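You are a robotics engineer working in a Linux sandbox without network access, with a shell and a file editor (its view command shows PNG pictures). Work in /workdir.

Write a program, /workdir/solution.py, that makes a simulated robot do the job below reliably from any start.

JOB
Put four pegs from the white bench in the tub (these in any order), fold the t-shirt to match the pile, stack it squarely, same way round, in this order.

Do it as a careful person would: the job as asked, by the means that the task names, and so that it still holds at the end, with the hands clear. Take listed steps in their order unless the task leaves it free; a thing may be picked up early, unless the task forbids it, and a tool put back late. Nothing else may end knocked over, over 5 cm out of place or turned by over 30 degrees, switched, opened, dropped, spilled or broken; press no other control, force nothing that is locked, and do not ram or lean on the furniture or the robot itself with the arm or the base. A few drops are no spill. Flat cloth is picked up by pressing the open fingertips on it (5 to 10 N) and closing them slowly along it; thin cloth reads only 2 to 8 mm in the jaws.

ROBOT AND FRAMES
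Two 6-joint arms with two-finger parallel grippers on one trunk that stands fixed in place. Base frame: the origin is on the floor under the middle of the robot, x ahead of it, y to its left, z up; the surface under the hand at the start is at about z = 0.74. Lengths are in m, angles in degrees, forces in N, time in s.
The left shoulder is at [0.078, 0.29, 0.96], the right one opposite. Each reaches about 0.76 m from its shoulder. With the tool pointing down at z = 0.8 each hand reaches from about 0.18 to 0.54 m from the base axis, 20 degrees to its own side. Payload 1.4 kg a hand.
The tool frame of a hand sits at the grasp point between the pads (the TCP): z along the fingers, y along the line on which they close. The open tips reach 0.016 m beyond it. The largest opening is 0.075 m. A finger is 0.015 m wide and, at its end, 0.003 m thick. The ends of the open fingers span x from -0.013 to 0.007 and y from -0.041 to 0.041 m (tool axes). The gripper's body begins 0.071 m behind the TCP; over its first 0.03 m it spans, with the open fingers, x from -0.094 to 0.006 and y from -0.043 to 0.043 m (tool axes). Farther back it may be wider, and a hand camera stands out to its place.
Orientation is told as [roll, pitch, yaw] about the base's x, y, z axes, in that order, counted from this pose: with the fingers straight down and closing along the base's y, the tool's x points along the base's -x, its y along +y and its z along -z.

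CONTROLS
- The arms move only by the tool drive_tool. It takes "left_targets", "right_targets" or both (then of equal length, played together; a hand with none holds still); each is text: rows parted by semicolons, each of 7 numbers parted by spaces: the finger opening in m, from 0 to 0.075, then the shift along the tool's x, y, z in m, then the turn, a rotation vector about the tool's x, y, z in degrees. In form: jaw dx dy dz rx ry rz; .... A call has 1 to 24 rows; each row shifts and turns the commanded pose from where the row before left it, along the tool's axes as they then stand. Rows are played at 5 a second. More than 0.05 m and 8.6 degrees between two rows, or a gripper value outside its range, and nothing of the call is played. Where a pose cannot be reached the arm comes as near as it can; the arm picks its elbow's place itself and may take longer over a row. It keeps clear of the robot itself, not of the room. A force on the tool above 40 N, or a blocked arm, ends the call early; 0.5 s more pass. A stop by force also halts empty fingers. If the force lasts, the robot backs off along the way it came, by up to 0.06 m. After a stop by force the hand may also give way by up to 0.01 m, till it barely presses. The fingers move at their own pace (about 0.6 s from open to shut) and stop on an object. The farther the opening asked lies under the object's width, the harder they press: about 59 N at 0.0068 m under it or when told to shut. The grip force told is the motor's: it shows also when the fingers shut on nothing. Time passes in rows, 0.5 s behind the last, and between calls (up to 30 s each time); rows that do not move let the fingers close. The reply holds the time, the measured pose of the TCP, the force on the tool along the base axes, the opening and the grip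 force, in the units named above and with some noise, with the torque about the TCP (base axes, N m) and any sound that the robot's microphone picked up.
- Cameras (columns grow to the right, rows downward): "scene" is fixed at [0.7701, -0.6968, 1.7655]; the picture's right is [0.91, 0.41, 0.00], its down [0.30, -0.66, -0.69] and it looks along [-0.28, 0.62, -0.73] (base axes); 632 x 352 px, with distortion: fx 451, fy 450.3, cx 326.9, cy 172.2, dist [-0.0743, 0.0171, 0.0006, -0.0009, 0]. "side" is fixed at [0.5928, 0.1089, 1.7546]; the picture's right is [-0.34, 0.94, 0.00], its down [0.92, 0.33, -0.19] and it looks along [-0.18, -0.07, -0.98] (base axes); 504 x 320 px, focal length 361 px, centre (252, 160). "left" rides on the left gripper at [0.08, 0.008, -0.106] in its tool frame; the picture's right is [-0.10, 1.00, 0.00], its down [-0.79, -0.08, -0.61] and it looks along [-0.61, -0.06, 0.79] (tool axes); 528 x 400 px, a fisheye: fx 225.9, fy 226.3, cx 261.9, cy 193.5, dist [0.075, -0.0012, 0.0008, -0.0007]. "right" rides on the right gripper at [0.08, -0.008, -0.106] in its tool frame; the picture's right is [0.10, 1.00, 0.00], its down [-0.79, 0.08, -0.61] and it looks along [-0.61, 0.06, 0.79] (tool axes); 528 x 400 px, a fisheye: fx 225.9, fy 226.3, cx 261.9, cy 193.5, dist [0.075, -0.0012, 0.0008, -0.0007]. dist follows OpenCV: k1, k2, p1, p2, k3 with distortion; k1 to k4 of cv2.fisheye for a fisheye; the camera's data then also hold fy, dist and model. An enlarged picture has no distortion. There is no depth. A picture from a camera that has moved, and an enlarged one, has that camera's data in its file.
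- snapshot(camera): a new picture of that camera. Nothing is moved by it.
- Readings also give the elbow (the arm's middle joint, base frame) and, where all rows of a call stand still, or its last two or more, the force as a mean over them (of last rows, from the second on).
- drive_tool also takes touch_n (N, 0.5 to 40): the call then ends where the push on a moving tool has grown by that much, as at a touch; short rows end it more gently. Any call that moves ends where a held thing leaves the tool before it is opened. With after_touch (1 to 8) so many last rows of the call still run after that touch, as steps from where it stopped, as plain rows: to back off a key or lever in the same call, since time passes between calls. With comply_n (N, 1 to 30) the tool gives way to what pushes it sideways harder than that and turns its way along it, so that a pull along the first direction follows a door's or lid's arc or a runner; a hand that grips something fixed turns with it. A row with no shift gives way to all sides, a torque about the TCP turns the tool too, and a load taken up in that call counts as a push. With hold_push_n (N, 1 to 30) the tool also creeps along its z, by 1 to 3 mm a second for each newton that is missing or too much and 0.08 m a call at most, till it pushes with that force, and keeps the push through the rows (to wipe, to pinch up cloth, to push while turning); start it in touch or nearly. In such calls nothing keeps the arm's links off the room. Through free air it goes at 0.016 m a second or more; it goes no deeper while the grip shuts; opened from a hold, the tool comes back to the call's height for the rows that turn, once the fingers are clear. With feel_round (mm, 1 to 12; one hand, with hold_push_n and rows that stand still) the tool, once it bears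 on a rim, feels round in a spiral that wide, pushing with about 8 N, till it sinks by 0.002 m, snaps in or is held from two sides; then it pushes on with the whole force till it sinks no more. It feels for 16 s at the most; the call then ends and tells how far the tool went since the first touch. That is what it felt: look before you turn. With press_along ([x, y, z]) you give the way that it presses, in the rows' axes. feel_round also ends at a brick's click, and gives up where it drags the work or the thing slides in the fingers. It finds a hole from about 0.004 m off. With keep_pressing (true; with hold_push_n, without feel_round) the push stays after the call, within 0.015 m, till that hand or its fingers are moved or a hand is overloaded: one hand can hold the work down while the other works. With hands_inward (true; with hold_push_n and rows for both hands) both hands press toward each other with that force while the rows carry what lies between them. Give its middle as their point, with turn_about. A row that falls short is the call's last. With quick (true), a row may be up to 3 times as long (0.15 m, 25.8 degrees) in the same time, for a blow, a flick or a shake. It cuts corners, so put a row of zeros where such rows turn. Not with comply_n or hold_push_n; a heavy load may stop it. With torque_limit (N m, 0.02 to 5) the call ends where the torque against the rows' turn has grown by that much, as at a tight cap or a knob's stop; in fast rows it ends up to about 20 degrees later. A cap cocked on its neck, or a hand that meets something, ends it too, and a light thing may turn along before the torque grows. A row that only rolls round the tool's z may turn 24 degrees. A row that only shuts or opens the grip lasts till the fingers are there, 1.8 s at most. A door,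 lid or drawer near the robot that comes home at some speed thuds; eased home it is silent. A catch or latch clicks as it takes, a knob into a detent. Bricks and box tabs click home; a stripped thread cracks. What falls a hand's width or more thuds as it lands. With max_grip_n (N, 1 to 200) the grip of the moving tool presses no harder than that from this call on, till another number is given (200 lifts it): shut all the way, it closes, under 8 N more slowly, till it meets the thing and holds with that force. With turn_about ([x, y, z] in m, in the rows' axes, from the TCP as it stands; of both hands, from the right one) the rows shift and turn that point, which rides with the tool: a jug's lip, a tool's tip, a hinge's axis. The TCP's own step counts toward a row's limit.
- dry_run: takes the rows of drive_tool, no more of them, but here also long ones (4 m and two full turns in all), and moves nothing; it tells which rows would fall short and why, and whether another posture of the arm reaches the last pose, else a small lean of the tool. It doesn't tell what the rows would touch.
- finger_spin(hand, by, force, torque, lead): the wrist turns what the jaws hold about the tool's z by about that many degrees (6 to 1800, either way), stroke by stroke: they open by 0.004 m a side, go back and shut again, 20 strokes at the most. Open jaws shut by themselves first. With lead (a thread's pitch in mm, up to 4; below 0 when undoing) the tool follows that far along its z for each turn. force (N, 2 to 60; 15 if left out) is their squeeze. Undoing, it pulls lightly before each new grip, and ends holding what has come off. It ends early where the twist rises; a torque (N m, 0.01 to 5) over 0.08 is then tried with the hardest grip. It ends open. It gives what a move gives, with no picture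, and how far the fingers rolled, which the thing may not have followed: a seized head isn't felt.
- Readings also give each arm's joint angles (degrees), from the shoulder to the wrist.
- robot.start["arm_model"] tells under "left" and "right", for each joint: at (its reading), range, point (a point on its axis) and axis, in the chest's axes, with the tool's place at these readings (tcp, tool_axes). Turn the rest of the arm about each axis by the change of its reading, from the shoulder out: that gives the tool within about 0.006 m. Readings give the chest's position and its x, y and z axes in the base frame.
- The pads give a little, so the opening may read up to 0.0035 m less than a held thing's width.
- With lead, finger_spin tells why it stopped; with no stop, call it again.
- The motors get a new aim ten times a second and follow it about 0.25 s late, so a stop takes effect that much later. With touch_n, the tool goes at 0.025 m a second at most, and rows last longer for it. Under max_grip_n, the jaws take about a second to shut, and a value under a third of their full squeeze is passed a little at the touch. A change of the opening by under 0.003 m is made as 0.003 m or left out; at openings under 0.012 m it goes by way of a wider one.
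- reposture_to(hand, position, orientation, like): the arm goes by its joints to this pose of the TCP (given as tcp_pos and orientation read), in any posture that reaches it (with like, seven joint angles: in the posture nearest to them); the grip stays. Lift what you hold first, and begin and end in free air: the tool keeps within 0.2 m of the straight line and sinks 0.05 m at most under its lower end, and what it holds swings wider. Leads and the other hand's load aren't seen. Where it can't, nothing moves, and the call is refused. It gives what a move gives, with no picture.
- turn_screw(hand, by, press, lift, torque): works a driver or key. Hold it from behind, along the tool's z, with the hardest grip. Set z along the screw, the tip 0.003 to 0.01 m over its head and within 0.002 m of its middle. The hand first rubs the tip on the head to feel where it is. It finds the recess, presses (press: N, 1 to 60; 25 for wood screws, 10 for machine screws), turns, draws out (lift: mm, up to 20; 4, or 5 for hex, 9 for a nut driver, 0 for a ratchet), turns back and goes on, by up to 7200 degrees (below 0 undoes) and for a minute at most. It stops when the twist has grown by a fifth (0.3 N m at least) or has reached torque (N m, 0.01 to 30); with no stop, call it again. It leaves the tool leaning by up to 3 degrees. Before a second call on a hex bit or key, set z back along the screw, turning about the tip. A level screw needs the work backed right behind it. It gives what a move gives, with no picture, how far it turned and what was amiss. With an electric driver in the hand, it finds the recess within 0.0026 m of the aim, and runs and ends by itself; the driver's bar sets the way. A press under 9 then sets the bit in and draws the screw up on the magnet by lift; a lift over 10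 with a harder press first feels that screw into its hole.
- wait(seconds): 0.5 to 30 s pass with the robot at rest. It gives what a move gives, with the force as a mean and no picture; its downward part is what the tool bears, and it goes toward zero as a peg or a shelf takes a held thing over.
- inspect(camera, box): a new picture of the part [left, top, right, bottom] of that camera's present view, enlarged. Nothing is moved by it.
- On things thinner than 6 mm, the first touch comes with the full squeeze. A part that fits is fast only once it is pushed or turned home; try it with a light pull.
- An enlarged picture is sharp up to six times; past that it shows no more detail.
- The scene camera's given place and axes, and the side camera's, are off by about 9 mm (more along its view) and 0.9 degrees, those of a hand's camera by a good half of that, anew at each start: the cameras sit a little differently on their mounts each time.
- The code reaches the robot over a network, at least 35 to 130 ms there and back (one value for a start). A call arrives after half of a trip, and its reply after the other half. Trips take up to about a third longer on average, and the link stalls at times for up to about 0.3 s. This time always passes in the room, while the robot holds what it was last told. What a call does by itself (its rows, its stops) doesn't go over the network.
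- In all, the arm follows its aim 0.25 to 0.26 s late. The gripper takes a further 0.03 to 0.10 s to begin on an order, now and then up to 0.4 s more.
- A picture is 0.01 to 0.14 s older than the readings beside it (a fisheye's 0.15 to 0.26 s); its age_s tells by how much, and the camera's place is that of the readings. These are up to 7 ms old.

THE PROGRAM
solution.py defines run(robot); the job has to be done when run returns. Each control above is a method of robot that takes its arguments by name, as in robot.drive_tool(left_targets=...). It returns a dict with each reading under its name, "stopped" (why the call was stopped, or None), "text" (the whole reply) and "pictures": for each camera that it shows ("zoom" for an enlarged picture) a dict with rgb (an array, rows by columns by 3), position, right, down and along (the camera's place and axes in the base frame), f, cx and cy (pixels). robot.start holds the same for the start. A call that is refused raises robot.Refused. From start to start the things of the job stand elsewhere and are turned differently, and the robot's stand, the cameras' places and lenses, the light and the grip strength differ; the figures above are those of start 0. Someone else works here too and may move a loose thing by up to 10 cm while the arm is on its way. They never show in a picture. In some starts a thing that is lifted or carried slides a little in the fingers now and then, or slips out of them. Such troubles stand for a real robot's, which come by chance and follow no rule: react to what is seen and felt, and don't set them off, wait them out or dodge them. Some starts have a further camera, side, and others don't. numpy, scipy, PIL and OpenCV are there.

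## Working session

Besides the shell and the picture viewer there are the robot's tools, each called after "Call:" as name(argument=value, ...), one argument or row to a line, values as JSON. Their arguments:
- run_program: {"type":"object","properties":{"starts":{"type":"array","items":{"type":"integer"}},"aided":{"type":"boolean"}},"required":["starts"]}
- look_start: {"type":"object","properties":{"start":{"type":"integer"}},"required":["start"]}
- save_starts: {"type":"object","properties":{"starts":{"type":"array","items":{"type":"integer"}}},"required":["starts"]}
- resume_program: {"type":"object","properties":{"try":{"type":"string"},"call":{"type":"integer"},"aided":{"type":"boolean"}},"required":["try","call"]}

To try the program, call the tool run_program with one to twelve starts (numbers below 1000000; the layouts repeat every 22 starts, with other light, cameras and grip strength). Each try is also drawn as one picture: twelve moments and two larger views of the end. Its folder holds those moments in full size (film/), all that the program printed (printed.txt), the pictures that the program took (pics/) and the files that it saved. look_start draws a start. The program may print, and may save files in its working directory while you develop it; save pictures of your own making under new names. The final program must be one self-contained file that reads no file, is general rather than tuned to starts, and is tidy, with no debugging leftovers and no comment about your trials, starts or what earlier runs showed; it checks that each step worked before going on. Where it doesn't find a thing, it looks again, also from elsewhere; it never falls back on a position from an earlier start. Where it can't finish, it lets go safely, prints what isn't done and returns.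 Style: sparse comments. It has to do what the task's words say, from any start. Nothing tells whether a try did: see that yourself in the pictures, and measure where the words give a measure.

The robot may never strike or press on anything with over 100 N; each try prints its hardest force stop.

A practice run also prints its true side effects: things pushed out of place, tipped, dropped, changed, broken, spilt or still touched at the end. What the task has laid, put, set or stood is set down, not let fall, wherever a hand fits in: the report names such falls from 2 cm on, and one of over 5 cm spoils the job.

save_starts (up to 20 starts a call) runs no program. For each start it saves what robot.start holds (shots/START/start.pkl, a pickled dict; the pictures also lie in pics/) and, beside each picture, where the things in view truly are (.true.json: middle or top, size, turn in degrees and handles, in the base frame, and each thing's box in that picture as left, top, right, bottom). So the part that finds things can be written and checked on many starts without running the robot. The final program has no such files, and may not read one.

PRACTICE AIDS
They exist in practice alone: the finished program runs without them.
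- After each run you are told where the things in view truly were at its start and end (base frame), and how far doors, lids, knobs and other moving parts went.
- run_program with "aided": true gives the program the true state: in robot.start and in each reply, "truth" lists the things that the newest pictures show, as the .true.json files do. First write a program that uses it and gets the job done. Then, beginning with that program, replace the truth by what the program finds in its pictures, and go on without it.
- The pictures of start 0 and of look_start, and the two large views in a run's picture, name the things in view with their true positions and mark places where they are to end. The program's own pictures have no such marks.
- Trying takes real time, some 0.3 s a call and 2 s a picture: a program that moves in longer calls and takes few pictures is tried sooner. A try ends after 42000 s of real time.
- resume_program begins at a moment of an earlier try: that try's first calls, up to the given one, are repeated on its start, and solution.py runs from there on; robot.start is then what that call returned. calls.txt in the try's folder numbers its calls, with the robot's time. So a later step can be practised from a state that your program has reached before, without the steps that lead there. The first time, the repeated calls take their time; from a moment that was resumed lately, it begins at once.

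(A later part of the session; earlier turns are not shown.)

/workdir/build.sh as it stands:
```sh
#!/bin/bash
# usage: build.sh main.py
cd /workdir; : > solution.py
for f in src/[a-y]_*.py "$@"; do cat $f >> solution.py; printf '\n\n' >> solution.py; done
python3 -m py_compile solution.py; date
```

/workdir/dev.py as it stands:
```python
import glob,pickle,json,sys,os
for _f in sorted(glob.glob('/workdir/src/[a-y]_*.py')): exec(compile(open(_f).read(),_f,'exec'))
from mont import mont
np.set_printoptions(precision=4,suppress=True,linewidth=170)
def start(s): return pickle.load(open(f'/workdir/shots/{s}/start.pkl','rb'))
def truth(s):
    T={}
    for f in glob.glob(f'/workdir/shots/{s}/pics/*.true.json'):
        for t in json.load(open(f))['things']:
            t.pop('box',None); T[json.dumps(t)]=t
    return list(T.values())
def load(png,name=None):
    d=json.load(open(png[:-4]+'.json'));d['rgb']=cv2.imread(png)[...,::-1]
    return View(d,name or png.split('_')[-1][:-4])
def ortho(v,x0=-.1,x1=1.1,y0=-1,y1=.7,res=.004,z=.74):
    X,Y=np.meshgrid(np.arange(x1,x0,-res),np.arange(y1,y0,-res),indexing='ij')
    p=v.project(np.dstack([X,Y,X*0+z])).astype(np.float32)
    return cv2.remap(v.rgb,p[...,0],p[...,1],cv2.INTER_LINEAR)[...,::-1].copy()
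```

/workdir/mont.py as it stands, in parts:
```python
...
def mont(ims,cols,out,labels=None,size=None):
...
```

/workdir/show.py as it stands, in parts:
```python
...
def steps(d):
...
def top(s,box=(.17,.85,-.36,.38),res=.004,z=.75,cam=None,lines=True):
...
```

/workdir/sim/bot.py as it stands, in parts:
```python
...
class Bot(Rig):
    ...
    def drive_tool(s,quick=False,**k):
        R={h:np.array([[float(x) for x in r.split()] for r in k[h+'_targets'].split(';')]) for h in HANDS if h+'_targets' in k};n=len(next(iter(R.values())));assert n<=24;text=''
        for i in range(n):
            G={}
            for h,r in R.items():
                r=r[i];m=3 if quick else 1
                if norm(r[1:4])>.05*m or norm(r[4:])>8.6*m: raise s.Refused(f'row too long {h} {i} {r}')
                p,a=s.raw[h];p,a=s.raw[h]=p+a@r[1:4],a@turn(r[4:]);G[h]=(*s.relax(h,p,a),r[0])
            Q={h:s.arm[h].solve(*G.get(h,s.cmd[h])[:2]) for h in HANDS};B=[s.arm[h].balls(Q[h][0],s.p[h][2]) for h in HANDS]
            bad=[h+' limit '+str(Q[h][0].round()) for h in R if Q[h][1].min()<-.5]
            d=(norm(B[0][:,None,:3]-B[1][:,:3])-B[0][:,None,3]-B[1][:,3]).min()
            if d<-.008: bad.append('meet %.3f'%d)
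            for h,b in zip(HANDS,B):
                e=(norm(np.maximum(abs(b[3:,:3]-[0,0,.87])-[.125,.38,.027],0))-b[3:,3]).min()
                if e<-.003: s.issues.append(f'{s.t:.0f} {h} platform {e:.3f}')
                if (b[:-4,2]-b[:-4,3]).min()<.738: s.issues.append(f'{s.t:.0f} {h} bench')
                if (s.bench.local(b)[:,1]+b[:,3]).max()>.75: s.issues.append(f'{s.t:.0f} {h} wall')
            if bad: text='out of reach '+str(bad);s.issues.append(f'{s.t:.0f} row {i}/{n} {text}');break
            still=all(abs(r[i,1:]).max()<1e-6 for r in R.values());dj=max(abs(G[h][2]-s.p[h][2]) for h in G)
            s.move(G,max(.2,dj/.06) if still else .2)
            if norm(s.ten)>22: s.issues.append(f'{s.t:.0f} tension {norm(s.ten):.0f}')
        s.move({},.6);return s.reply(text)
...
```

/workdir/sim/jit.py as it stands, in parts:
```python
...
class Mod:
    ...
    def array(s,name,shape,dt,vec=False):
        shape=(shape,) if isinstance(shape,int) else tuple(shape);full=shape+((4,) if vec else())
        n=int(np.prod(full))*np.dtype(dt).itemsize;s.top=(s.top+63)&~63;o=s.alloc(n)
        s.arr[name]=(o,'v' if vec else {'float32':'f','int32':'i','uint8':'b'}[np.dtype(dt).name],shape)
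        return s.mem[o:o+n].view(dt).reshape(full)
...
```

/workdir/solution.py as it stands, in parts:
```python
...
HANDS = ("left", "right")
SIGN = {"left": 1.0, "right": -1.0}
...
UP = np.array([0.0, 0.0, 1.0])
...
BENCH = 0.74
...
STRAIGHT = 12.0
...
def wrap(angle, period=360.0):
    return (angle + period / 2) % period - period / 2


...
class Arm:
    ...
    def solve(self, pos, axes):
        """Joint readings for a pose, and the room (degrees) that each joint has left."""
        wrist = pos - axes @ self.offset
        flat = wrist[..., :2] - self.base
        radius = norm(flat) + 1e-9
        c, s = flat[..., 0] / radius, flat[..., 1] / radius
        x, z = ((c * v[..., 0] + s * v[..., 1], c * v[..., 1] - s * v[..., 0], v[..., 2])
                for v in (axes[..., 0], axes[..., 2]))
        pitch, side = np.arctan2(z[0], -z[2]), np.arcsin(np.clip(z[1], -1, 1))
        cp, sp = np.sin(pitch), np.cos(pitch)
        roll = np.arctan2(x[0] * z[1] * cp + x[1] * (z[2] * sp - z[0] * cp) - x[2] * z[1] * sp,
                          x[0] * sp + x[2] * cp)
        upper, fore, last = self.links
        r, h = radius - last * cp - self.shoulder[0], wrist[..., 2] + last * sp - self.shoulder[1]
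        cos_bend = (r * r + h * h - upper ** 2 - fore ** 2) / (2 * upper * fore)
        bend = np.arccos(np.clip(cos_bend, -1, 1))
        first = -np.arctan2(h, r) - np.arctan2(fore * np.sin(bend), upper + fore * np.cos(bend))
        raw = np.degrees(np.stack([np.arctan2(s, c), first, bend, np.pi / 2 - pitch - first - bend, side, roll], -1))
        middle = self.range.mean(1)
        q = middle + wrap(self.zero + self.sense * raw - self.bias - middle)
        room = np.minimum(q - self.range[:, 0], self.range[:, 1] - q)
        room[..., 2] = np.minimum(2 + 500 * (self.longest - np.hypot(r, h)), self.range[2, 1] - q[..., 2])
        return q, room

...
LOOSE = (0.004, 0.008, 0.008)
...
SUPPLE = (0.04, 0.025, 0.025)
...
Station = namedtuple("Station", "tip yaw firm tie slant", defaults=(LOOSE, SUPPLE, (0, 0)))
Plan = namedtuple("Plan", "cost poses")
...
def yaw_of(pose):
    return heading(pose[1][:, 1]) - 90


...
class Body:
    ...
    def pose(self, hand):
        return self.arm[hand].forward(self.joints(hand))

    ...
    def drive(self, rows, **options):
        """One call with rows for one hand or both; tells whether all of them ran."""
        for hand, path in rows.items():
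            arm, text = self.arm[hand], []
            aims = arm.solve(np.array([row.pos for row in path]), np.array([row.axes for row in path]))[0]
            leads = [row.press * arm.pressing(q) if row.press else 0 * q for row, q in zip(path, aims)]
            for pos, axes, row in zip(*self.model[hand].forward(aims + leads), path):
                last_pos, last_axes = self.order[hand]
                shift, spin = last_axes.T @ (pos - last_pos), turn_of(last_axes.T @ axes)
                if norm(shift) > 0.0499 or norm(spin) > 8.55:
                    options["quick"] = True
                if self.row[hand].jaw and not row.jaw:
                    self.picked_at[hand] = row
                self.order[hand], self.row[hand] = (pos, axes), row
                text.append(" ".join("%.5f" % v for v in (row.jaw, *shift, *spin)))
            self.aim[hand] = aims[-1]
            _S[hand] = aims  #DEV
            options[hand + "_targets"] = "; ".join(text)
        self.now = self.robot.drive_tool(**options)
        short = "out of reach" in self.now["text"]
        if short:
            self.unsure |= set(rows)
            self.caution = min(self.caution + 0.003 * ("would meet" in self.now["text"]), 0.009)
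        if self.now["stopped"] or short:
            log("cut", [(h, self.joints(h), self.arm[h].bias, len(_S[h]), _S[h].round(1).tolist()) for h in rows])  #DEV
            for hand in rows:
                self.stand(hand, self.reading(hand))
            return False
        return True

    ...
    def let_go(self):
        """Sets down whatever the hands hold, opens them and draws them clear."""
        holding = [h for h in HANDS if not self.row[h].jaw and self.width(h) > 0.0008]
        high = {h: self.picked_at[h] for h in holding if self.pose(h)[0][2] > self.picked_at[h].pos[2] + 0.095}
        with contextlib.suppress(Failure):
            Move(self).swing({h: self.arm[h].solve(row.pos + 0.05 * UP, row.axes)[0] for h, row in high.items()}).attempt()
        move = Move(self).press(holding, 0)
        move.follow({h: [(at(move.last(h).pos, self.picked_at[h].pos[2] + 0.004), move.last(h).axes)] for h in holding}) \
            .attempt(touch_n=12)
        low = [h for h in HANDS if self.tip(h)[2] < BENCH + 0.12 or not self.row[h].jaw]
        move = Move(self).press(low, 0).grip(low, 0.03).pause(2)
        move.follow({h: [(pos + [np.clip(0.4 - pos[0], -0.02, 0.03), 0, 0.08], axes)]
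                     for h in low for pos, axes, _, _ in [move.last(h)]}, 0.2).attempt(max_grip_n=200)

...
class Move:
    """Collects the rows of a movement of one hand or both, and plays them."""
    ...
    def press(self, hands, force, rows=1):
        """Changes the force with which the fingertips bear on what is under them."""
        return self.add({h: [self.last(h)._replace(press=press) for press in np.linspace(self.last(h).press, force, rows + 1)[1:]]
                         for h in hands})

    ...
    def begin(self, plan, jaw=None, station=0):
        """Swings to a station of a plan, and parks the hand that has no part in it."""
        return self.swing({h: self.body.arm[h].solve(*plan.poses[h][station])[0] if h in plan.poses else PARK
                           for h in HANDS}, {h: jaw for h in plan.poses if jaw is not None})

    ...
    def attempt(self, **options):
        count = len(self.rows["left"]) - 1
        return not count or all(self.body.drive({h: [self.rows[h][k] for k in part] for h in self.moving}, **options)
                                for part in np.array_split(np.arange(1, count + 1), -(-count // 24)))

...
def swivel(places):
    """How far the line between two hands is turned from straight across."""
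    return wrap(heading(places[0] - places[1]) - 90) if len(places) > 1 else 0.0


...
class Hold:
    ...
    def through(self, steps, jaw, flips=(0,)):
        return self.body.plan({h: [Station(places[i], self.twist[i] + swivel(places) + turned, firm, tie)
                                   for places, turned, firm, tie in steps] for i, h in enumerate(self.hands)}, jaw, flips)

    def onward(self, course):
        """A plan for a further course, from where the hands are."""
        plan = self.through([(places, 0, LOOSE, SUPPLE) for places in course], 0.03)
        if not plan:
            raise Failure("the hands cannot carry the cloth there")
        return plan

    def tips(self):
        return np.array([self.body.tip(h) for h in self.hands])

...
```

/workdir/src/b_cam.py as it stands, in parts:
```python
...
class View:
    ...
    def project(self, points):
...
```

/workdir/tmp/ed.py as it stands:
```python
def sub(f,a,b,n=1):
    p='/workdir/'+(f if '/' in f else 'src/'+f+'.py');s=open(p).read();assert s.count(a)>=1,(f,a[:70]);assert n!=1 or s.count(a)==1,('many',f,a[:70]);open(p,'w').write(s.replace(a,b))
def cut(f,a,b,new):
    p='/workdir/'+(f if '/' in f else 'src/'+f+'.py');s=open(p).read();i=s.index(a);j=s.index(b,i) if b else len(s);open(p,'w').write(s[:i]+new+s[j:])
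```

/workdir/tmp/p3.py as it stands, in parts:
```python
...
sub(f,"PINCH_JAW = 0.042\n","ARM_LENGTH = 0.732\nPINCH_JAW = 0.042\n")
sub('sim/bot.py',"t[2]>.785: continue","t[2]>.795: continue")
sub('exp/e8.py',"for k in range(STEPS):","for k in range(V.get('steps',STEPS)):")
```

```bash
cd /workdir; tail -22 tmp/w/15_0/log.txt | cut -c1-420
```

```text
[105 142s 23]   > out of reach ['left limit [ 26.  30.  14.  91.  66. -98.]']
[105 142s 23] cut [['right', array([ 35.615,  19.255,  36.913,  68.645, 116.436,  55.311]), array([ 0.17 ,  0.004,  0.082,  0.063, -0.074, -0.104]), 4, [[35.6, 19.3, 36.9, 68.7, 116.4, 55.3], [31.1, 18.8, 36.3, 70.7, 107.3, 60.5], [26.3, 17.7, 37.7, 71.2, 97.8, 65.2], [21.6, 16.4, 40.5, 70.5, 88.4, 69.7]]], ['left', array([ 21.067,  27.057,  22.346,  84.045,  51.868, -90.645]), array([-0.459,  0.463, -0.086,  0.018, 
[105 142s 23] FAIL a movement was stopped (out of reach)
[106 145s 27]   > out of reach ['meet -0.009']
[106 145s 27] cut [['right', array([ 12.256,  44.589,  72.295,  28.909,  54.971, -34.485]), array([ 0.17 ,  0.004,  0.082,  0.063, -0.074, -0.104]), 13, [[35.6, 19.2, 37.0, 68.6, 116.4, 55.3], [35.6, 19.2, 37.0, 68.6, 116.4, 55.3], [35.6, 19.2, 37.0, 68.6, 116.4, 55.3], [35.6, 19.2, 37.0, 68.6, 116.4, 55.3], [35.6, 19.2, 37.0, 68.6, 116.4, 55.3], [35.0, 19.4, 37.1, 68.0, 115.3, 53.7], [27.5, 22.0, 39.2, 60.1, 101.4, 
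[107 146s 28]   > out of reach ['meet -0.009']
[107 146s 28] cut [['right', array([ 12.257,  44.621,  72.292,  28.912,  54.961, -34.528]), array([ 0.17 ,  0.004,  0.082,  0.063, -0.074, -0.104]), 4, [[12.3, 44.6, 72.3, 28.9, 55.0, -34.5], [12.3, 47.7, 76.9, 21.1, 55.0, -34.5], [12.3, 52.1, 79.6, 14.1, 55.0, -34.5], [12.3, 57.3, 80.5, 7.9, 55.0, -34.5]]], ['left', array([ 44.486,  60.258,  74.527,   1.004, 111.713,   1.239]), array([-0.459,  0.463, -0.086,  0.018,
[108 146s 29]   > out of reach ['meet -0.009']
[108 146s 29] cut [['right', array([ 12.257,  44.622,  72.292,  28.912,  54.961, -34.528]), array([ 0.17 ,  0.004,  0.082,  0.063, -0.074, -0.104]), 7, [[12.3, 44.6, 72.3, 28.9, 55.0, -34.5], [12.3, 44.6, 72.3, 28.9, 55.0, -34.5], [12.3, 44.6, 72.3, 28.9, 55.0, -34.5], [12.3, 44.6, 72.3, 28.9, 55.0, -34.5], [12.4, 41.6, 71.3, 32.7, 55.1, -34.4], [12.6, 39.1, 69.6, 37.0, 55.2, -34.2], [12.8, 37.0, 67.0, 41.6, 55.3, -3
[109 147s 30]   > out of reach ['meet -0.021']
[109 147s 30] cut [['right', array([ 12.257,  44.622,  72.292,  28.912,  54.961, -34.528]), array([ 0.17 ,  0.004,  0.082,  0.063, -0.074, -0.104]), 11, [[13.6, 36.8, 71.7, 34.3, 56.5, -22.6], [16.0, 23.9, 70.6, 43.5, 59.0, -2.8], [18.2, 11.5, 69.6, 52.2, 61.5, 16.2], [20.3, -0.3, 68.6, 60.6, 63.8, 34.4], [22.4, -12.0, 67.7, 68.8, 66.1, 52.3], [24.5, -23.5, 66.7, 77.0, 68.3, 70.0], [26.0, -32.0, 66.0, 83.0, 70.0, 83.
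[110 148s 32]   > out of reach ['right limit [13. -6. 36. 99. 55. 66.]']
[110 148s 32] cut [['right', array([17.88 , -2.997, 63.554, 70.132, 58.644, 52.005]), array([ 0.17 ,  0.004,  0.082,  0.063, -0.074, -0.104]), 11, [[13.6, 36.8, 71.7, 34.3, 56.5, -22.6], [16.0, 23.9, 70.6, 43.5, 59.0, -2.8], [18.2, 11.5, 69.6, 52.2, 61.5, 16.2], [20.3, -0.3, 68.6, 60.6, 63.8, 34.4], [22.4, -12.0, 67.7, 68.8, 66.1, 52.3], [24.5, -23.5, 66.7, 77.0, 68.3, 70.0], [26.0, -32.0, 66.0, 83.0, 70.0, 83.0], [2
[111 149s 33]   > out of reach ['right limit [ 17.   1.  14. 111.  59.  72.]']
[111 149s 33] cut [['right', array([17.884, -3.008, 63.523, 70.164, 58.65 , 52.047]), array([ 0.17 ,  0.004,  0.082,  0.063, -0.074, -0.104]), 6, [[19.2, -7.9, 64.0, 72.3, 60.6, 57.2], [21.5, -16.0, 64.7, 75.9, 63.7, 65.9], [23.8, -24.3, 65.3, 79.6, 67.0, 74.8], [25.4, -29.8, 65.8, 82.0, 69.1, 80.7], [26.0, -32.0, 66.0, 83.0, 70.0, 83.0], [26.0, -32.0, 66.0, 83.0, 70.0, 83.0]]], ['left', array([41.429, 20.855, 64.052
[117 151s 37] seen [['tub', array([0.48 , 0.377]), -180], ['pile', array([ 0.479, -0.56 ]), 8]] 0.7025
[117 151s 37] choice any [[0.2947, -0.0347], [0.302, -0.1648]] 2.3545
[118 156s 38] pinched [[0.2915, -0.0302, 0.7434], [0.2996, -0.1662, 0.7431]] [0.0, 0.0] [4.8583, 2.6513]
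[118 156s 38] pinch [None, None]
[118 156s 38] FAIL the fingers did not get hold of the cloth
[124 160s 39] seen [['tub', array([0.48 , 0.377]), -180], ['pile', array([ 0.479, -0.56 ]), 8]] 0.7748
[124 160s 39] END 1 loose False {'edges': [-0.197, 0.553, 0.254, -0.503], 'size': [0.261, 0.224], 'yaw': 37, 'fill': 0.0, 'neck': [-0.25, 0.533], 'up': False, 'z': [-1.26, -0.96]}
```

```bash
cd /workdir/tmp; cat > e1.py <<'EOF'
from ed import *
sub('h_hold','''        plan = self.through([(places, 0, LOOSE, SUPPLE) for places in course], 0.03)
''','''        present = np.array([yaw_of(self.body.row[h]) for h in self.hands]) - swivel(self.tips())
        self.twist = present + np.clip(wrap(self.twist - present), -25, 25)
        plan = self.through([(places, 0, LOOSE, SUPPLE) for places in course], 0.03)
''')
cut('c_body','''        high = {h: self.picked_at[h]''','''        move = Move(self).press(holding, 0)''','''        if any(self.pose(h)[0][2] > self.picked_at[h].pos[2] + 0.095 for h in holding):
            middle = len(holding) > 1 and self.plan({h: [Station([0.4, 0.11 * SIGN[h], BENCH + 0.05], 0)] for h in HANDS})
            back = Plan(0, {h: [(self.picked_at[h].pos + 0.05 * UP, self.picked_at[h].axes)] for h in holding})
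            with contextlib.suppress(Failure):
                Move(self).begin(middle or back).attempt()
''')
sub('sim/bot.py',"s.issues.append(f'{s.t:.0f} row {i}/{n} {text}');break","s.issues.append(f'{s.t:.0f} row {i}/{n} {text}');s.raw={h:s.cmd[h][:2] for h in HANDS};break")
EOF
python3 e1.py; cd ..; ./build.sh exp/devlib.py exp/which.py exp/e8.py; export OPENBLAS_NUM_THREADS=1; cd sim; time python3 go.py 15:0 20:1 1:2 2:3 4:1 5:1 "V=[dict(steps=5)]"; cd ..; cp solution.py old/dev_020.py; rm -rf old/src_020; cp -r src old/src_020
```

```text
15:0 t=219/77 pegs 4 tub 0.415 17 pile 0.000 ["142 row 1/4 out of reach ['left limit [ 26.  30.  14.  91.  66. -97.]']"] 1 ['a movement was stopped (out of reach)']
20:1 t=249/74 pegs 4 tub 0.451 -87 pile 0.000 [] 0 []
1:2 t=205/58 pegs 4 tub 0.331 45 pile 0.000 [] 0 []
2:3 t=217/62 pegs 4 tub 0.270 59 pile 0.000 [] 0 []
4:1 t=233/65 pegs 4 tub 0.239 70 pile 0.000 [] 0 []
5:1 t=252/64 pegs 4 tub 0.235 69 pile 0.000 [] 0 []
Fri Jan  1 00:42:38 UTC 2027
real	3m26.102s
user	5m55.535s
sys	0m2.180s
```

```bash
cd /workdir; grep -B8 -A1 -m1 "out of reach" tmp/w/15_0/log.txt | cut -c1-900
```

```text
[95 126s 15] tub gripped [0.431 0.161 0.769] 0.0027 [-0.634 -0.995 -1.42 ]
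[102 134s 16] seen [['tub', array([0.48 , 0.377]), 0], ['pile', array([ 0.479, -0.56 ]), 8]] 0.7754
[102 134s 17] pegs []
[102 134s 17] choice any [[0.5732, -0.1488], [0.4686, -0.1779]] None
[102 134s 17] choice any [[0.4686, -0.1779], [0.5732, -0.1488]] 4.8336
[103 139s 19] pinched [[0.4662, -0.1746, 0.7433], [0.572, -0.1495, 0.7464]] [0.0021, 0.0147] [5.5832, 4.461]
[103 139s 19] pinch [array([0.25 , 0.133]), array([0.129, 0.058])]
[104 141s 22] stretch 0.1126 0.1125
[105 142s 23]   > out of reach ['left limit [ 26.  30.  14.  91.  66. -97.]']
[105 142s 23] cut [['right', array([ 35.583,  19.388,  36.637,  68.893, 116.395,  55.65 ]), array([ 0.17 ,  0.004,  0.082,  0.063, -0.074, -0.104]), 4, [[35.6, 19.4, 36.6, 68.9, 116.4, 55.6], [31.0, 19.0, 35.9, 71.1, 107.2, 61.1], [26.2, 17.9, 37.4, 71.5, 97.7, 66.2], [21.4, 16.4, 40.5, 70.7, 88.1, 70.9]]], ['left', array([ 20.993,  26.604,  23.298,  83.449,  51.669, -90.445]), array([-0.459,  0.463, -0.086,  0.018,  0.125, -0.055]), 4, [[21.0, 26.0, 24.4, 82.9, 51.6, -90.4], [25.6, 28.2, 17.1, 88.8, 66.0, -97.3], [30.5, 21.8, 28.9, 83.5, 80.8, -103.2], [35.4, 16.1, 40.9, 77.1, 95.6, -109.0]]]]
```

```bash
cd /workdir/tmp; cat > e1.py <<'EOF'
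from ed import *
sub('a_kin','bend = np.arccos(np.clip(cos_bend, -1, 1))','bend = np.arccos(np.clip(cos_bend, -1, np.cos(np.radians(STRAIGHT - 2))))')
sub('c_body','''np.array([row.axes for row in path]))[0]
''','''np.array([row.axes for row in path]))[0]
            aims = np.clip(aims, arm.range[:, 0] + 1, arm.range[:, 1] - 1)
''')
EOF
python3 e1.py; cd ..; ./build.sh exp/devlib.py exp/which.py exp/e8.py; export OPENBLAS_NUM_THREADS=1; cd sim; time python3 go.py 15:0 21:1 "V=[dict(steps=2)]"; cd ..; cp solution.py old/dev_020.py; rm -rf old/src_020; cp -r src old/src_020
```

```text
15:0 t=169/36 pegs 4 tub 0.415 17 pile 0.000 [] 0 []
21:1 t=172/39 pegs 4 tub 0.357 -57 pile 0.000 [] 0 []
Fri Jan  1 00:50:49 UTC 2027
real	0m40.932s
user	1m7.788s
sys	0m1.396s
```

Call:
run_program(
  starts=[1,2,4,5,9,11,12,14,15,17,20,21],
)

```text
start 1: the program ran to its end; ended at 386 s after 235 calls; force stops 0; side effects: none; picture: runs/020_start1/film.png
truly, at the start (base frame, m): peg middle [0.453, 0.213, 0.748], turned 50.0 degrees; peg tub top [0.562, 0.062, 0.744], turned -46.0 degrees; peg middle [0.69, 0.344, 0.748], turned 27.0 degrees; peg middle [0.286, 0.458, 0.748], turned 148.0 degrees; peg middle [0.531, 0.364, 0.748], turned 136.0 degrees; teal t-shirt middle [0.4, -0.083, 0.77], its own corners (two of the hem, then the upper outer ends) [[0.319, -0.086, 0.742], [0.397, -0.114, 0.745], [0.413, -0.169, 0.741], [0.321, -0.014, 0.741]], the middle of its top edge [0.502, -0.078, 0.749], 18% lying open; tub middle [0.562, 0.062, 0.765], turned -46.0 degrees
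truly, at the end (base frame, m): peg middle [0.59, 0.047, 0.752], turned 49.0 degrees; peg tub top [0.57, 0.068, 0.744], turned -44.0 degrees; peg middle [0.553, 0.069, 0.752], turned 52.0 degrees; peg middle [0.568, 0.062, 0.752], turned 45.0 degrees; peg middle [0.567, 0.07, 0.768], turned 132.0 degrees; teal t-shirt middle [0.459, -0.493, 0.788], its own corners (two of the hem, then the upper outer ends) [[0.509, -0.431, 0.774], [0.521, -0.506, 0.793], [0.466, -0.511, 0.794], [0.515, -0.483, 0.798]], the middle of its top edge [0.586, -0.464, 0.779], 27% lying open

start 2: the program ran to its end; ended at 317 s after 197 calls; force stops 0; side effects: none; picture: runs/020_start2/film.png
truly, at the start (base frame, m): peg middle [0.536, 0.021, 0.748], turned 152.0 degrees; peg tub top [0.727, 0.207, 0.744], turned 121.0 degrees; peg middle [0.421, 0.201, 0.748], turned 70.0 degrees; peg middle [0.357, 0.325, 0.748], turned -177.0 degrees; peg middle [0.547, 0.141, 0.748], turned -103.0 degrees; teal t-shirt middle [0.482, -0.175, 0.77], its own corners (two of the hem, then the upper outer ends) [[0.401, -0.179, 0.742], [0.479, -0.206, 0.745], [0.495, -0.261, 0.741], [0.402, -0.107, 0.741]], the middle of its top edge [0.584, -0.17, 0.749], 18% lying open
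truly, at the end (base frame, m): peg middle [0.55, 0.371, 0.752], turned -90.0 degrees; peg tub top [0.514, 0.373, 0.744], turned 178.0 degrees; peg middle [0.49, 0.369, 0.752], turned -92.0 degrees; peg middle [0.518, 0.37, 0.752], turned -91.0 degrees; peg middle [0.509, 0.37, 0.768], turned -2.0 degrees; teal t-shirt middle [0.432, 0.007, 0.757], its own corners (two of the hem, then the upper outer ends) [[0.301, -0.019, 0.76], [0.392, -0.045, 0.747], [0.53, -0.003, 0.741], [0.365, 0.193, 0.764]], the middle of its top edge [0.563, 0.128, 0.744], 37% lying open

start 4: the program ran to its end; ended at 366 s after 238 calls; force stops 0; side effects: none; picture: runs/020_start4/film.png
truly, at the start (base frame, m): peg middle [0.682, -0.046, 0.748], turned -120.0 degrees; peg tub top [0.334, 0.187, 0.744], turned -70.0 degrees; peg middle [0.67, 0.292, 0.748], turned -97.0 degrees; peg middle [0.503, 0.284, 0.748], turned 172.0 degrees; peg middle [0.327, 0.325, 0.748], turned 85.0 degrees; teal t-shirt middle [0.495, -0.218, 0.77], its own corners (two of the hem, then the upper outer ends) [[0.416, -0.205, 0.742], [0.487, -0.248, 0.745], [0.491, -0.304, 0.741], [0.432, -0.134, 0.741]], the middle of its top edge [0.596, -0.234, 0.749], 18% lying open; tub middle [0.334, 0.187, 0.765], turned -70.0 degrees
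truly, at the end (base frame, m): peg middle [0.515, 0.374, 0.752], turned -88.0 degrees; peg tub top [0.491, 0.37, 0.744], turned -1.0 degrees; peg middle [0.491, 0.371, 0.752], turned -90.0 degrees; peg middle [0.46, 0.367, 0.752], turned 91.0 degrees; peg middle [0.487, 0.371, 0.768], turned -1.0 degrees; teal t-shirt middle [0.523, 0.016, 0.75], its own corners (two of the hem, then the upper outer ends) [[0.35, 0.183, 0.742], [0.339, 0.002, 0.757], [0.652, -0.061, 0.755], [0.595, 0.118, 0.741]], the middle of its top edge [0.687, -0.071, 0.742], 61% lying open

start 5: the program ran to its end; ended at 370 s after 228 calls; force stops 0; side effects: none; picture: runs/020_start5/film.png
truly, at the start (base frame, m): peg middle [0.22, 0.295, 0.748], turned 170.0 degrees; peg tub top [0.354, 0.179, 0.744], turned 111.0 degrees; peg middle [0.492, 0.023, 0.748], turned 175.0 degrees; peg middle [0.627, 0.074, 0.748], turned -61.0 degrees; peg middle [0.709, -0.144, 0.748], turned -122.0 degrees; teal t-shirt middle [0.353, -0.231, 0.77], its own corners (two of the hem, then the upper outer ends) [[0.272, -0.234, 0.742], [0.35, -0.262, 0.745], [0.365, -0.317, 0.741], [0.274, -0.162, 0.741]], the middle of its top edge [0.454, -0.227, 0.749], 17% lying open; tub middle [0.354, 0.179, 0.765], turned 111.0 degrees
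truly, at the end (base frame, m): peg middle [0.374, 0.153, 0.752], turned 28.0 degrees; peg tub top [0.367, 0.184, 0.744], turned 111.0 degrees; peg middle [0.354, 0.194, 0.752], turned 20.0 degrees; peg middle [0.379, 0.178, 0.752], turned -160.0 degrees; peg middle [0.376, 0.174, 0.768], turned -76.0 degrees; teal t-shirt middle [0.367, -0.606, 0.788], its own corners (two of the hem, then the upper outer ends) [[0.414, -0.526, 0.771], [0.444, -0.611, 0.797], [0.362, -0.596, 0.787], [0.41, -0.6, 0.8]], the middle of its top edge [0.48, -0.552, 0.783], 26% lying open

start 9: the program ran to its end; ended at 360 s after 224 calls; force stops 0; side effects: none; picture: runs/020_start9/film.png
truly, at the start (base frame, m): peg middle [0.319, 0.027, 0.748], turned -26.0 degrees; peg tub top [0.686, -0.059, 0.744], turned -85.0 degrees; peg middle [0.398, 0.214, 0.748], turned -154.0 degrees; peg middle [0.445, 0.13, 0.748], turned -151.0 degrees; peg middle [0.576, 0.186, 0.748], turned -78.0 degrees; teal t-shirt middle [0.46, -0.12, 0.77], its own corners (two of the hem, then the upper outer ends) [[0.383, -0.142, 0.742], [0.465, -0.15, 0.745], [0.493, -0.2, 0.741], [0.367, -0.071, 0.741]], the middle of its top edge [0.558, -0.091, 0.749], 17% lying open; tub middle [0.686, -0.059, 0.765], turned -85.0 degrees
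truly, at the end (base frame, m): peg middle [0.68, -0.035, 0.752], turned -178.0 degrees; peg tub top [0.685, -0.061, 0.744], turned -87.0 degrees; peg middle [0.687, -0.092, 0.752], turned -175.0 degrees; peg middle [0.677, -0.065, 0.752], turned 4.0 degrees; peg middle [0.681, -0.066, 0.768], turned 94.0 degrees; teal t-shirt middle [0.48, -0.528, 0.781], its own corners (two of the hem, then the upper outer ends) [[0.452, -0.388, 0.746], [0.532, -0.445, 0.751], [0.525, -0.545, 0.782], [0.523, -0.423, 0.749]], the middle of its top edge [0.583, -0.583, 0.785], 30% lying open

start 11: the program ran to its end; ended at 338 s after 205 calls; force stops 0; side effects: none; picture: runs/020_start11/film.png
truly, at the start (base frame, m): peg middle [0.244, 0.296, 0.748], turned 150.0 degrees; peg tub top [0.685, 0.222, 0.744], turned 113.0 degrees; peg middle [0.375, 0.005, 0.748], turned 139.0 degrees; peg middle [0.563, 0.009, 0.748], turned 5.0 degrees; peg middle [0.373, 0.093, 0.748], turned -137.0 degrees; teal t-shirt middle [0.349, -0.216, 0.77], its own corners (two of the hem, then the upper outer ends) [[0.269, -0.226, 0.742], [0.349, -0.247, 0.745], [0.37, -0.3, 0.741], [0.264, -0.154, 0.741]], the middle of its top edge [0.45, -0.202, 0.749], 18% lying open
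truly, at the end (base frame, m): peg middle [0.525, 0.362, 0.752], turned -89.0 degrees; peg tub top [0.494, 0.366, 0.744], turned 178.0 degrees; peg middle [0.53, 0.353, 0.768], turned 93.0 degrees; peg middle [0.502, 0.361, 0.752], turned -92.0 degrees; peg middle [0.473, 0.38, 0.762], turned -170.0 degrees; teal t-shirt middle [0.505, 0.04, 0.748], its own corners (two of the hem, then the upper outer ends) [[0.308, -0.08, 0.758], [0.354, 0.193, 0.759], [0.574, 0.208, 0.741], [0.557, -0.162, 0.741]], the middle of its top edge [0.715, 0.031, 0.743], 67% lying open

start 12: the program ran to its end; ended at 414 s after 245 calls; force stops 0; side effects: none; picture: runs/020_start12/film.png
truly, at the start (base frame, m): peg middle [0.451, 0.417, 0.748], turned 14.0 degrees; peg tub top [0.674, 0.404, 0.744], turned -63.0 degrees; peg middle [0.368, -0.01, 0.748], turned -106.0 degrees; peg middle [0.518, 0.046, 0.748], turned 26.0 degrees; peg middle [0.46, 0.266, 0.748], turned 150.0 degrees; teal t-shirt middle [0.558, -0.203, 0.77], its own corners (two of the hem, then the upper outer ends) [[0.486, -0.237, 0.742], [0.568, -0.232, 0.745], [0.604, -0.276, 0.741], [0.458, -0.17, 0.741]], the middle of its top edge [0.65, -0.158, 0.749], 18% lying open
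truly, at the end (base frame, m): peg middle [0.682, 0.385, 0.752], turned 25.0 degrees; peg tub top [0.675, 0.398, 0.744], turned -64.0 degrees; peg middle [0.663, 0.419, 0.752], turned 31.0 degrees; peg middle [0.678, 0.406, 0.751], turned -157.0 degrees; peg middle [0.673, 0.405, 0.768], turned -68.0 degrees; teal t-shirt middle [0.501, -0.35, 0.78], its own corners (two of the hem, then the upper outer ends) [[0.561, -0.229, 0.754], [0.581, -0.342, 0.741], [0.512, -0.392, 0.782], [0.586, -0.266, 0.747]], the middle of its top edge [0.597, -0.408, 0.783], 30% lying open

start 14: the program ran to its end; ended at 425 s after 258 calls; force stops 0; side effects: none; picture: runs/020_start14/film.png
truly, at the start (base frame, m): peg middle [0.448, 0.075, 0.748], turned 168.0 degrees; peg tub top [0.644, -0.01, 0.744], turned 59.0 degrees; peg middle [0.385, 0.321, 0.748], turned 37.0 degrees; peg middle [0.732, 0.386, 0.748], turned 105.0 degrees; peg middle [0.264, 0.263, 0.748], turned 12.0 degrees; teal t-shirt middle [0.352, -0.22, 0.77], its own corners (two of the hem, then the upper outer ends) [[0.271, -0.214, 0.742], [0.346, -0.25, 0.745], [0.356, -0.306, 0.741], [0.28, -0.142, 0.741]], the middle of its top edge [0.453, -0.225, 0.749], 18% lying open
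truly, at the end (base frame, m): peg middle [0.531, 0.37, 0.752], turned -180.0 degrees; peg tub top [0.524, 0.392, 0.744], turned 87.0 degrees; peg middle [0.523, 0.423, 0.752], turned -7.0 degrees; peg middle [0.52, 0.399, 0.752], turned -5.0 degrees; peg middle [0.523, 0.399, 0.768], turned 85.0 degrees; teal t-shirt middle [0.457, -0.017, 0.748], its own corners (two of the hem, then the upper outer ends) [[0.294, 0.184, 0.759], [0.512, 0.22, 0.742], [0.695, -0.049, 0.742], [0.299, -0.189, 0.769]], the middle of its top edge [0.467, -0.178, 0.742], 74% lying open

start 15: the program ran to its end; ended at 384 s after 233 calls; force stops 0; side effects: none; picture: runs/020_start15/film.png
truly, at the start (base frame, m): peg middle [0.565, 0.294, 0.748], turned 170.0 degrees; peg tub top [0.761, 0.068, 0.744], turned -17.0 degrees; peg middle [0.361, 0.047, 0.748], turned 40.0 degrees; peg middle [0.551, 0.066, 0.748], turned 102.0 degrees; peg middle [0.455, 0.336, 0.748], turned 171.0 degrees; teal t-shirt middle [0.501, -0.102, 0.77], its own corners (two of the hem, then the upper outer ends) [[0.428, -0.136, 0.742], [0.511, -0.132, 0.745], [0.546, -0.176, 0.741], [0.402, -0.069, 0.741]], the middle of its top edge [0.593, -0.059, 0.749], 18% lying open
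truly, at the end (base frame, m): peg middle [0.495, 0.389, 0.752], turned 93.0 degrees; peg tub top [0.474, 0.391, 0.744], turned 2.0 degrees; peg middle [0.451, 0.39, 0.752], turned 97.0 degrees; peg middle [0.472, 0.396, 0.752], turned 88.0 degrees; peg middle [0.473, 0.392, 0.768], turned -179.0 degrees; teal t-shirt middle [0.586, -0.014, 0.751], its own corners (two of the hem, then the upper outer ends) [[0.64, 0.021, 0.746], [0.653, -0.068, 0.75], [0.6, 0.008, 0.745], [0.665, -0.043, 0.757]], the middle of its top edge [0.709, -0.021, 0.749], 30% lying open

start 17: the program ran to its end; ended at 397 s after 238 calls; force stops 0; side effects: none; picture: runs/020_start17/film.png
truly, at the start (base frame, m): peg middle [0.552, 0.373, 0.748], turned 87.0 degrees; peg tub top [0.746, 0.177, 0.744], turned -152.0 degrees; peg middle [0.335, 0.205, 0.748], turned -42.0 degrees; peg middle [0.353, -0.053, 0.748], turned -7.0 degrees; peg middle [0.352, 0.118, 0.748], turned 28.0 degrees; teal t-shirt middle [0.526, -0.245, 0.77], its own corners (two of the hem, then the upper outer ends) [[0.452, -0.277, 0.742], [0.535, -0.275, 0.745], [0.569, -0.321, 0.741], [0.428, -0.209, 0.741]], the middle of its top edge [0.619, -0.204, 0.749], 18% lying open
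truly, at the end (base frame, m): peg middle [0.725, 0.152, 0.752], turned 114.0 degrees; peg tub top [0.744, 0.174, 0.744], turned -153.0 degrees; peg middle [0.77, 0.183, 0.752], turned -72.0 degrees; peg middle [0.745, 0.172, 0.752], turned -62.0 degrees; peg middle [0.745, 0.173, 0.768], turned -144.0 degrees; teal t-shirt middle [0.446, -0.498, 0.781], its own corners (two of the hem, then the upper outer ends) [[0.437, -0.348, 0.747], [0.505, -0.466, 0.742], [0.444, -0.523, 0.782], [0.463, -0.39, 0.745]], the middle of its top edge [0.535, -0.518, 0.783], 28% lying open

start 20: the program ran to its end; ended at 369 s after 233 calls; force stops 0; side effects: none; picture: runs/020_start20/film.png
truly, at the start (base frame, m): peg middle [0.286, -0.035, 0.748], turned -14.0 degrees; peg tub top [0.733, 0.008, 0.744], turned -92.0 degrees; peg middle [0.536, 0.352, 0.748], turned 126.0 degrees; peg middle [0.661, 0.174, 0.748], turned -14.0 degrees; peg middle [0.337, 0.288, 0.748], turned -132.0 degrees; teal t-shirt middle [0.441, -0.168, 0.77], its own corners (two of the hem, then the upper outer ends) [[0.36, -0.163, 0.742], [0.435, -0.198, 0.745], [0.446, -0.254, 0.741], [0.369, -0.091, 0.741]], the middle of its top edge [0.542, -0.172, 0.749], 18% lying open
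truly, at the end (base frame, m): peg middle [0.459, 0.382, 0.752], turned 90.0 degrees; peg tub top [0.48, 0.384, 0.744], turned -178.0 degrees; peg middle [0.503, 0.38, 0.752], turned 92.0 degrees; peg middle [0.479, 0.383, 0.752], turned 93.0 degrees; peg middle [0.478, 0.383, 0.768], turned -178.0 degrees; teal t-shirt middle [0.44, -0.006, 0.748], its own corners (two of the hem, then the upper outer ends) [[0.39, 0.196, 0.753], [0.384, 0.082, 0.745], [0.329, -0.182, 0.741], [0.669, 0.109, 0.746]], the middle of its top edge [0.552, -0.15, 0.742], 68% lying open

start 21: the program ran to its end; ended at 398 s after 248 calls; force stops 0; side effects: none; picture: runs/020_start21/film.png
truly, at the start (base frame, m): peg middle [0.557, 0.308, 0.748], turned -175.0 degrees; peg tub top [0.771, 0.447, 0.744], turned -123.0 degrees; peg middle [0.256, 0.503, 0.748], turned 94.0 degrees; peg middle [0.478, 0.226, 0.748], turned 136.0 degrees; peg middle [0.456, 0.541, 0.748], turned 41.0 degrees; teal t-shirt middle [0.416, 0.088, 0.77], its own corners (two of the hem, then the upper outer ends) [[0.337, 0.097, 0.742], [0.409, 0.058, 0.745], [0.416, 0.001, 0.741], [0.35, 0.169, 0.741]], the middle of its top edge [0.518, 0.077, 0.749], 18% lying open
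truly, at the end (base frame, m): peg middle [0.491, 0.404, 0.752], turned 92.0 degrees; peg tub top [0.461, 0.391, 0.744], turned 1.0 degrees; peg middle [0.435, 0.404, 0.752], turned 90.0 degrees; peg middle [0.459, 0.35, 0.784], turned 91.0 degrees; peg middle [0.455, 0.39, 0.768], turned 2.0 degrees; teal t-shirt middle [0.44, -0.328, 0.777], its own corners (two of the hem, then the upper outer ends) [[0.431, -0.21, 0.746], [0.49, -0.289, 0.742], [0.472, -0.364, 0.794], [0.488, -0.232, 0.764]], the middle of its top edge [0.513, -0.303, 0.783], 29% lying open
```

```bash
cd /workdir; export OPENBLAS_NUM_THREADS=1; for s in 1 5 9 12 17 21; do echo "== $s"; head -1 runs/020_start$s/log.txt; grep -A40 -m1 "packet" runs/020_start$s/log.txt | grep -v "seen\|swing\|tub" | cut -c1-200; done
cat > tmp/v9.py <<'EOF'
exec(open('show.py').read().split("if __name__")[0])
ims=[];L=[]
for d in DIRS:
    S=[s for s in steps(d) if 'pile' in s]
    i=min(k for k,s in enumerate(S) if s['label'] in('tow','nearer'))
    row=[]
    for s in S[i:-1][-2:]:
        c=s['outline'].mean(0);row.append(top(s,(c[0]-.18,c[0]+.18,c[1]-.18,c[1]+.18),.0012,.765,'side',False)[:299,:299])
    if len(row)<2: row.append(row[0]*0)
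    s=S[-1];c=s['pile'][0]+[0,.03];box=(c[0]-.18,c[0]+.18,c[1]-.18,c[1]+.18);s['lines']=[]
    for v in s['sights'][:2]+s['sights'][-3:-1]:
        row.append(top(dict(s,sights=[v]),box,.0012,.79,v.name)[:299,:299])
    ims.append(np.hstack(row));L.append(d.split('start')[-1])
mont(ims,1,'v/a.png',L)
EOF
(echo "DIRS=['runs/020_start%d'%n for n in (1,5,9,12,17,21)]"; cat tmp/v9.py) | python3 -
```

```text
== 1
[0 0s 0] variant {'pre': 0, 'inset': 0.03, 'up': 0.022, 'end': 0.015, 'splay': 0}
[206 338s 5009] packet [0.418 0.118] 91.0 [0.128 0.104] 0.0116 0.9637
[208 342s 5018] pile [ 0.458 -0.51 ] 10.0025 0.8321
[208 342s 5018] tow [1.4925, array([[-0.994,  0.112, -0.006],
       [ 0.077,  0.641, -0.764]]), array([[-0.097,  0.987, -0.127],
       [ 0.166, -0.11 , -0.98 ]])]
[209 346s 5122] pinched [[0.502, 0.1212, 0.7432]] [0.004] [6.0]
[235 386s 5749] END 11 packet True 
== 5
[0 0s 0] variant {'pre': 0, 'inset': 0.04, 'up': 0.045, 'end': 0.015, 'splay': 25}
[199 325s 4415] packet [0.381 0.08 ] 94.0 [0.122 0.103] 0.0122 0.9579
[201 328s 4426] pile [ 0.4   -0.612] 17.8014 0.8234
[201 328s 4426] tow [0.7503, array([[-1.   , -0.029, -0.005],
       [-0.009,  0.455, -0.89 ]]), array([[-0.276,  0.94 , -0.202],
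       [ 0.165, -0.16 , -0.973]])]
[202 333s 4638] pinched [[0.4612, 0.0909, 0.7512]] [0.0051] [8.0]
[228 370s 5224] END 9 packet True 
== 9
[0 0s 0] variant {'pre': ('left', 'right'), 'inset': 0.03, 'up': 0.022, 'end': 0.015, 'splay': 0}
[188 297s 3965] packet [0.407 0.118] 88.0 [0.12  0.105] 0.0212 0.9414
[188 297s 3965] nearer ['left', 'right'] 6 -70.9812 2.6434
[189 303s 4085] pinched [[0.5, 0.1873, 0.743], [0.4971, 0.044, 0.7475]] [0.0036, 0.0025] [6.4, 6.6]
[195 316s 4638] packet [ 0.452 -0.153] 112.0 [0.114 0.121] 0.0144 0.9089
[197 320s 4648] pile [ 0.488 -0.597] 14.1346 0.8378
[197 320s 4648] tow [0.3294, array([[-0.374,  0.927, -0.   ],
       [ 0.033,  0.013, -0.999]]), array([[-0.182,  0.919, -0.349],
       [ 0.342, -0.274, -0.899]])]
[198 324s 4764] pinched [[0.486, -0.2381, 0.7414]] [0.004] [6.8]
[224 360s 5179] END 11 packet True 
== 12
[0 0s 0] variant {'pre': 0, 'inset': 0.03, 'up': 0.045, 'end': 0.015, 'splay': 25}
[216 370s 6232] packet [0.432 0.18 ] 94.0 [0.124 0.112] 0.008 0.9566
[218 373s 6244] pile [ 0.506 -0.43 ] -27.257 0.8772
[218 373s 6244] tow [7.3768, array([[-0.917,  0.397, -0.026],
       [ 0.307,  0.664, -0.682]]), array([[ 0.637,  0.769,  0.047],
       [ 0.111, -0.031, -0.993]])]
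[219 378s 6385] pinched [[0.5297, 0.1936, 0.7517]] [0.0042] [4.9]
[245 414s 6884] END 12 packet True 
== 17
[0 0s 0] variant {'pre': 0, 'inset': 0.04, 'up': 0.022, 'end': 0.015, 'splay': 0}
[209 348s 5559] packet [0.409 0.116] 92.0 [0.127 0.105] 0.0095 0.9459
[211 352s 5577] pile [ 0.427 -0.584] 8.5968 0.8283
[211 352s 5577] tow [1.3981, array([[-0.998,  0.067, -0.006],
       [ 0.047,  0.625, -0.78 ]]), array([[-0.091,  0.981, -0.169],
       [ 0.171, -0.152, -0.974]])]
[212 357s 5826] pinched [[0.4844, 0.1221, 0.7457]] [0.0037] [7.6]
[238 396s 6375] END 13 packet True 
== 21
[0 0s 0] variant {'pre': ('left', 'right'), 'inset': 0.04, 'up': 0.045, 'end': 0.015, 'splay': 0}
[218 354s 5690] packet [0.414 0.165] 87.0 [0.112 0.105] 0.0077 0.9503
[218 354s 5690] nearer ['left', 'right'] 6 -62.4036 1.9719
[219 359s 5878] pinched [[0.5012, 0.2336, 0.7457], [0.4899, 0.0922, 0.7437]] [0.0036, 0.004] [7.1, 7.1]
[225 372s 6386] packet [ 0.414 -0.036] 118.0 [0.106 0.119] 0.0096 0.9271
[227 375s 6394] pile [ 0.467 -0.428] 18.4587 0.885
[227 375s 6394] tow [0.0367, array([[-0.47 ,  0.883, -0.   ],
       [ 0.026,  0.014, -1.   ]]), array([[-0.312,  0.947, -0.08 ],
       [ 0.11 , -0.047, -0.993]])]
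[228 379s 6536] pinched [[0.451, -0.099, 0.7404]] [0.0024] [7.1]
[248 398s 6867] END 13 packet True 
```

View /workdir/v/a.png

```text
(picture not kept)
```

```bash
cd /workdir; export OPENBLAS_NUM_THREADS=1; cat > tmp/v10.py <<'EOF'
exec(open('show.py').read().split("if __name__")[0])
ims=[];L=[]
for n in (1,5,9,12,17,21):
    A=steps('runs/020_start%d'%n);s=[s for s in A if s['label']=='tow' and 'pile' not in s][-1];t=[s for s in A if s['label']=='tow' and 'pile' in s][-1]
    p=t['lines'][-1][6];v=s['sights'][0];c=v.project(np.r_[p[:2]+[0,.02],.76]).astype(int)
    a=cv2.resize(v.rgb[c[1]-70:c[1]+70,c[0]-75:c[0]+75,::-1],(428,400),interpolation=cv2.INTER_CUBIC)
    ims.append(np.hstack([a,s['sights'][1].rgb[:,:,::-1]]));L.append('%d'%n)
mont(ims,2,'v/a.png',L)
EOF
python3 - < tmp/v10.py
```

```text
(no output)
```

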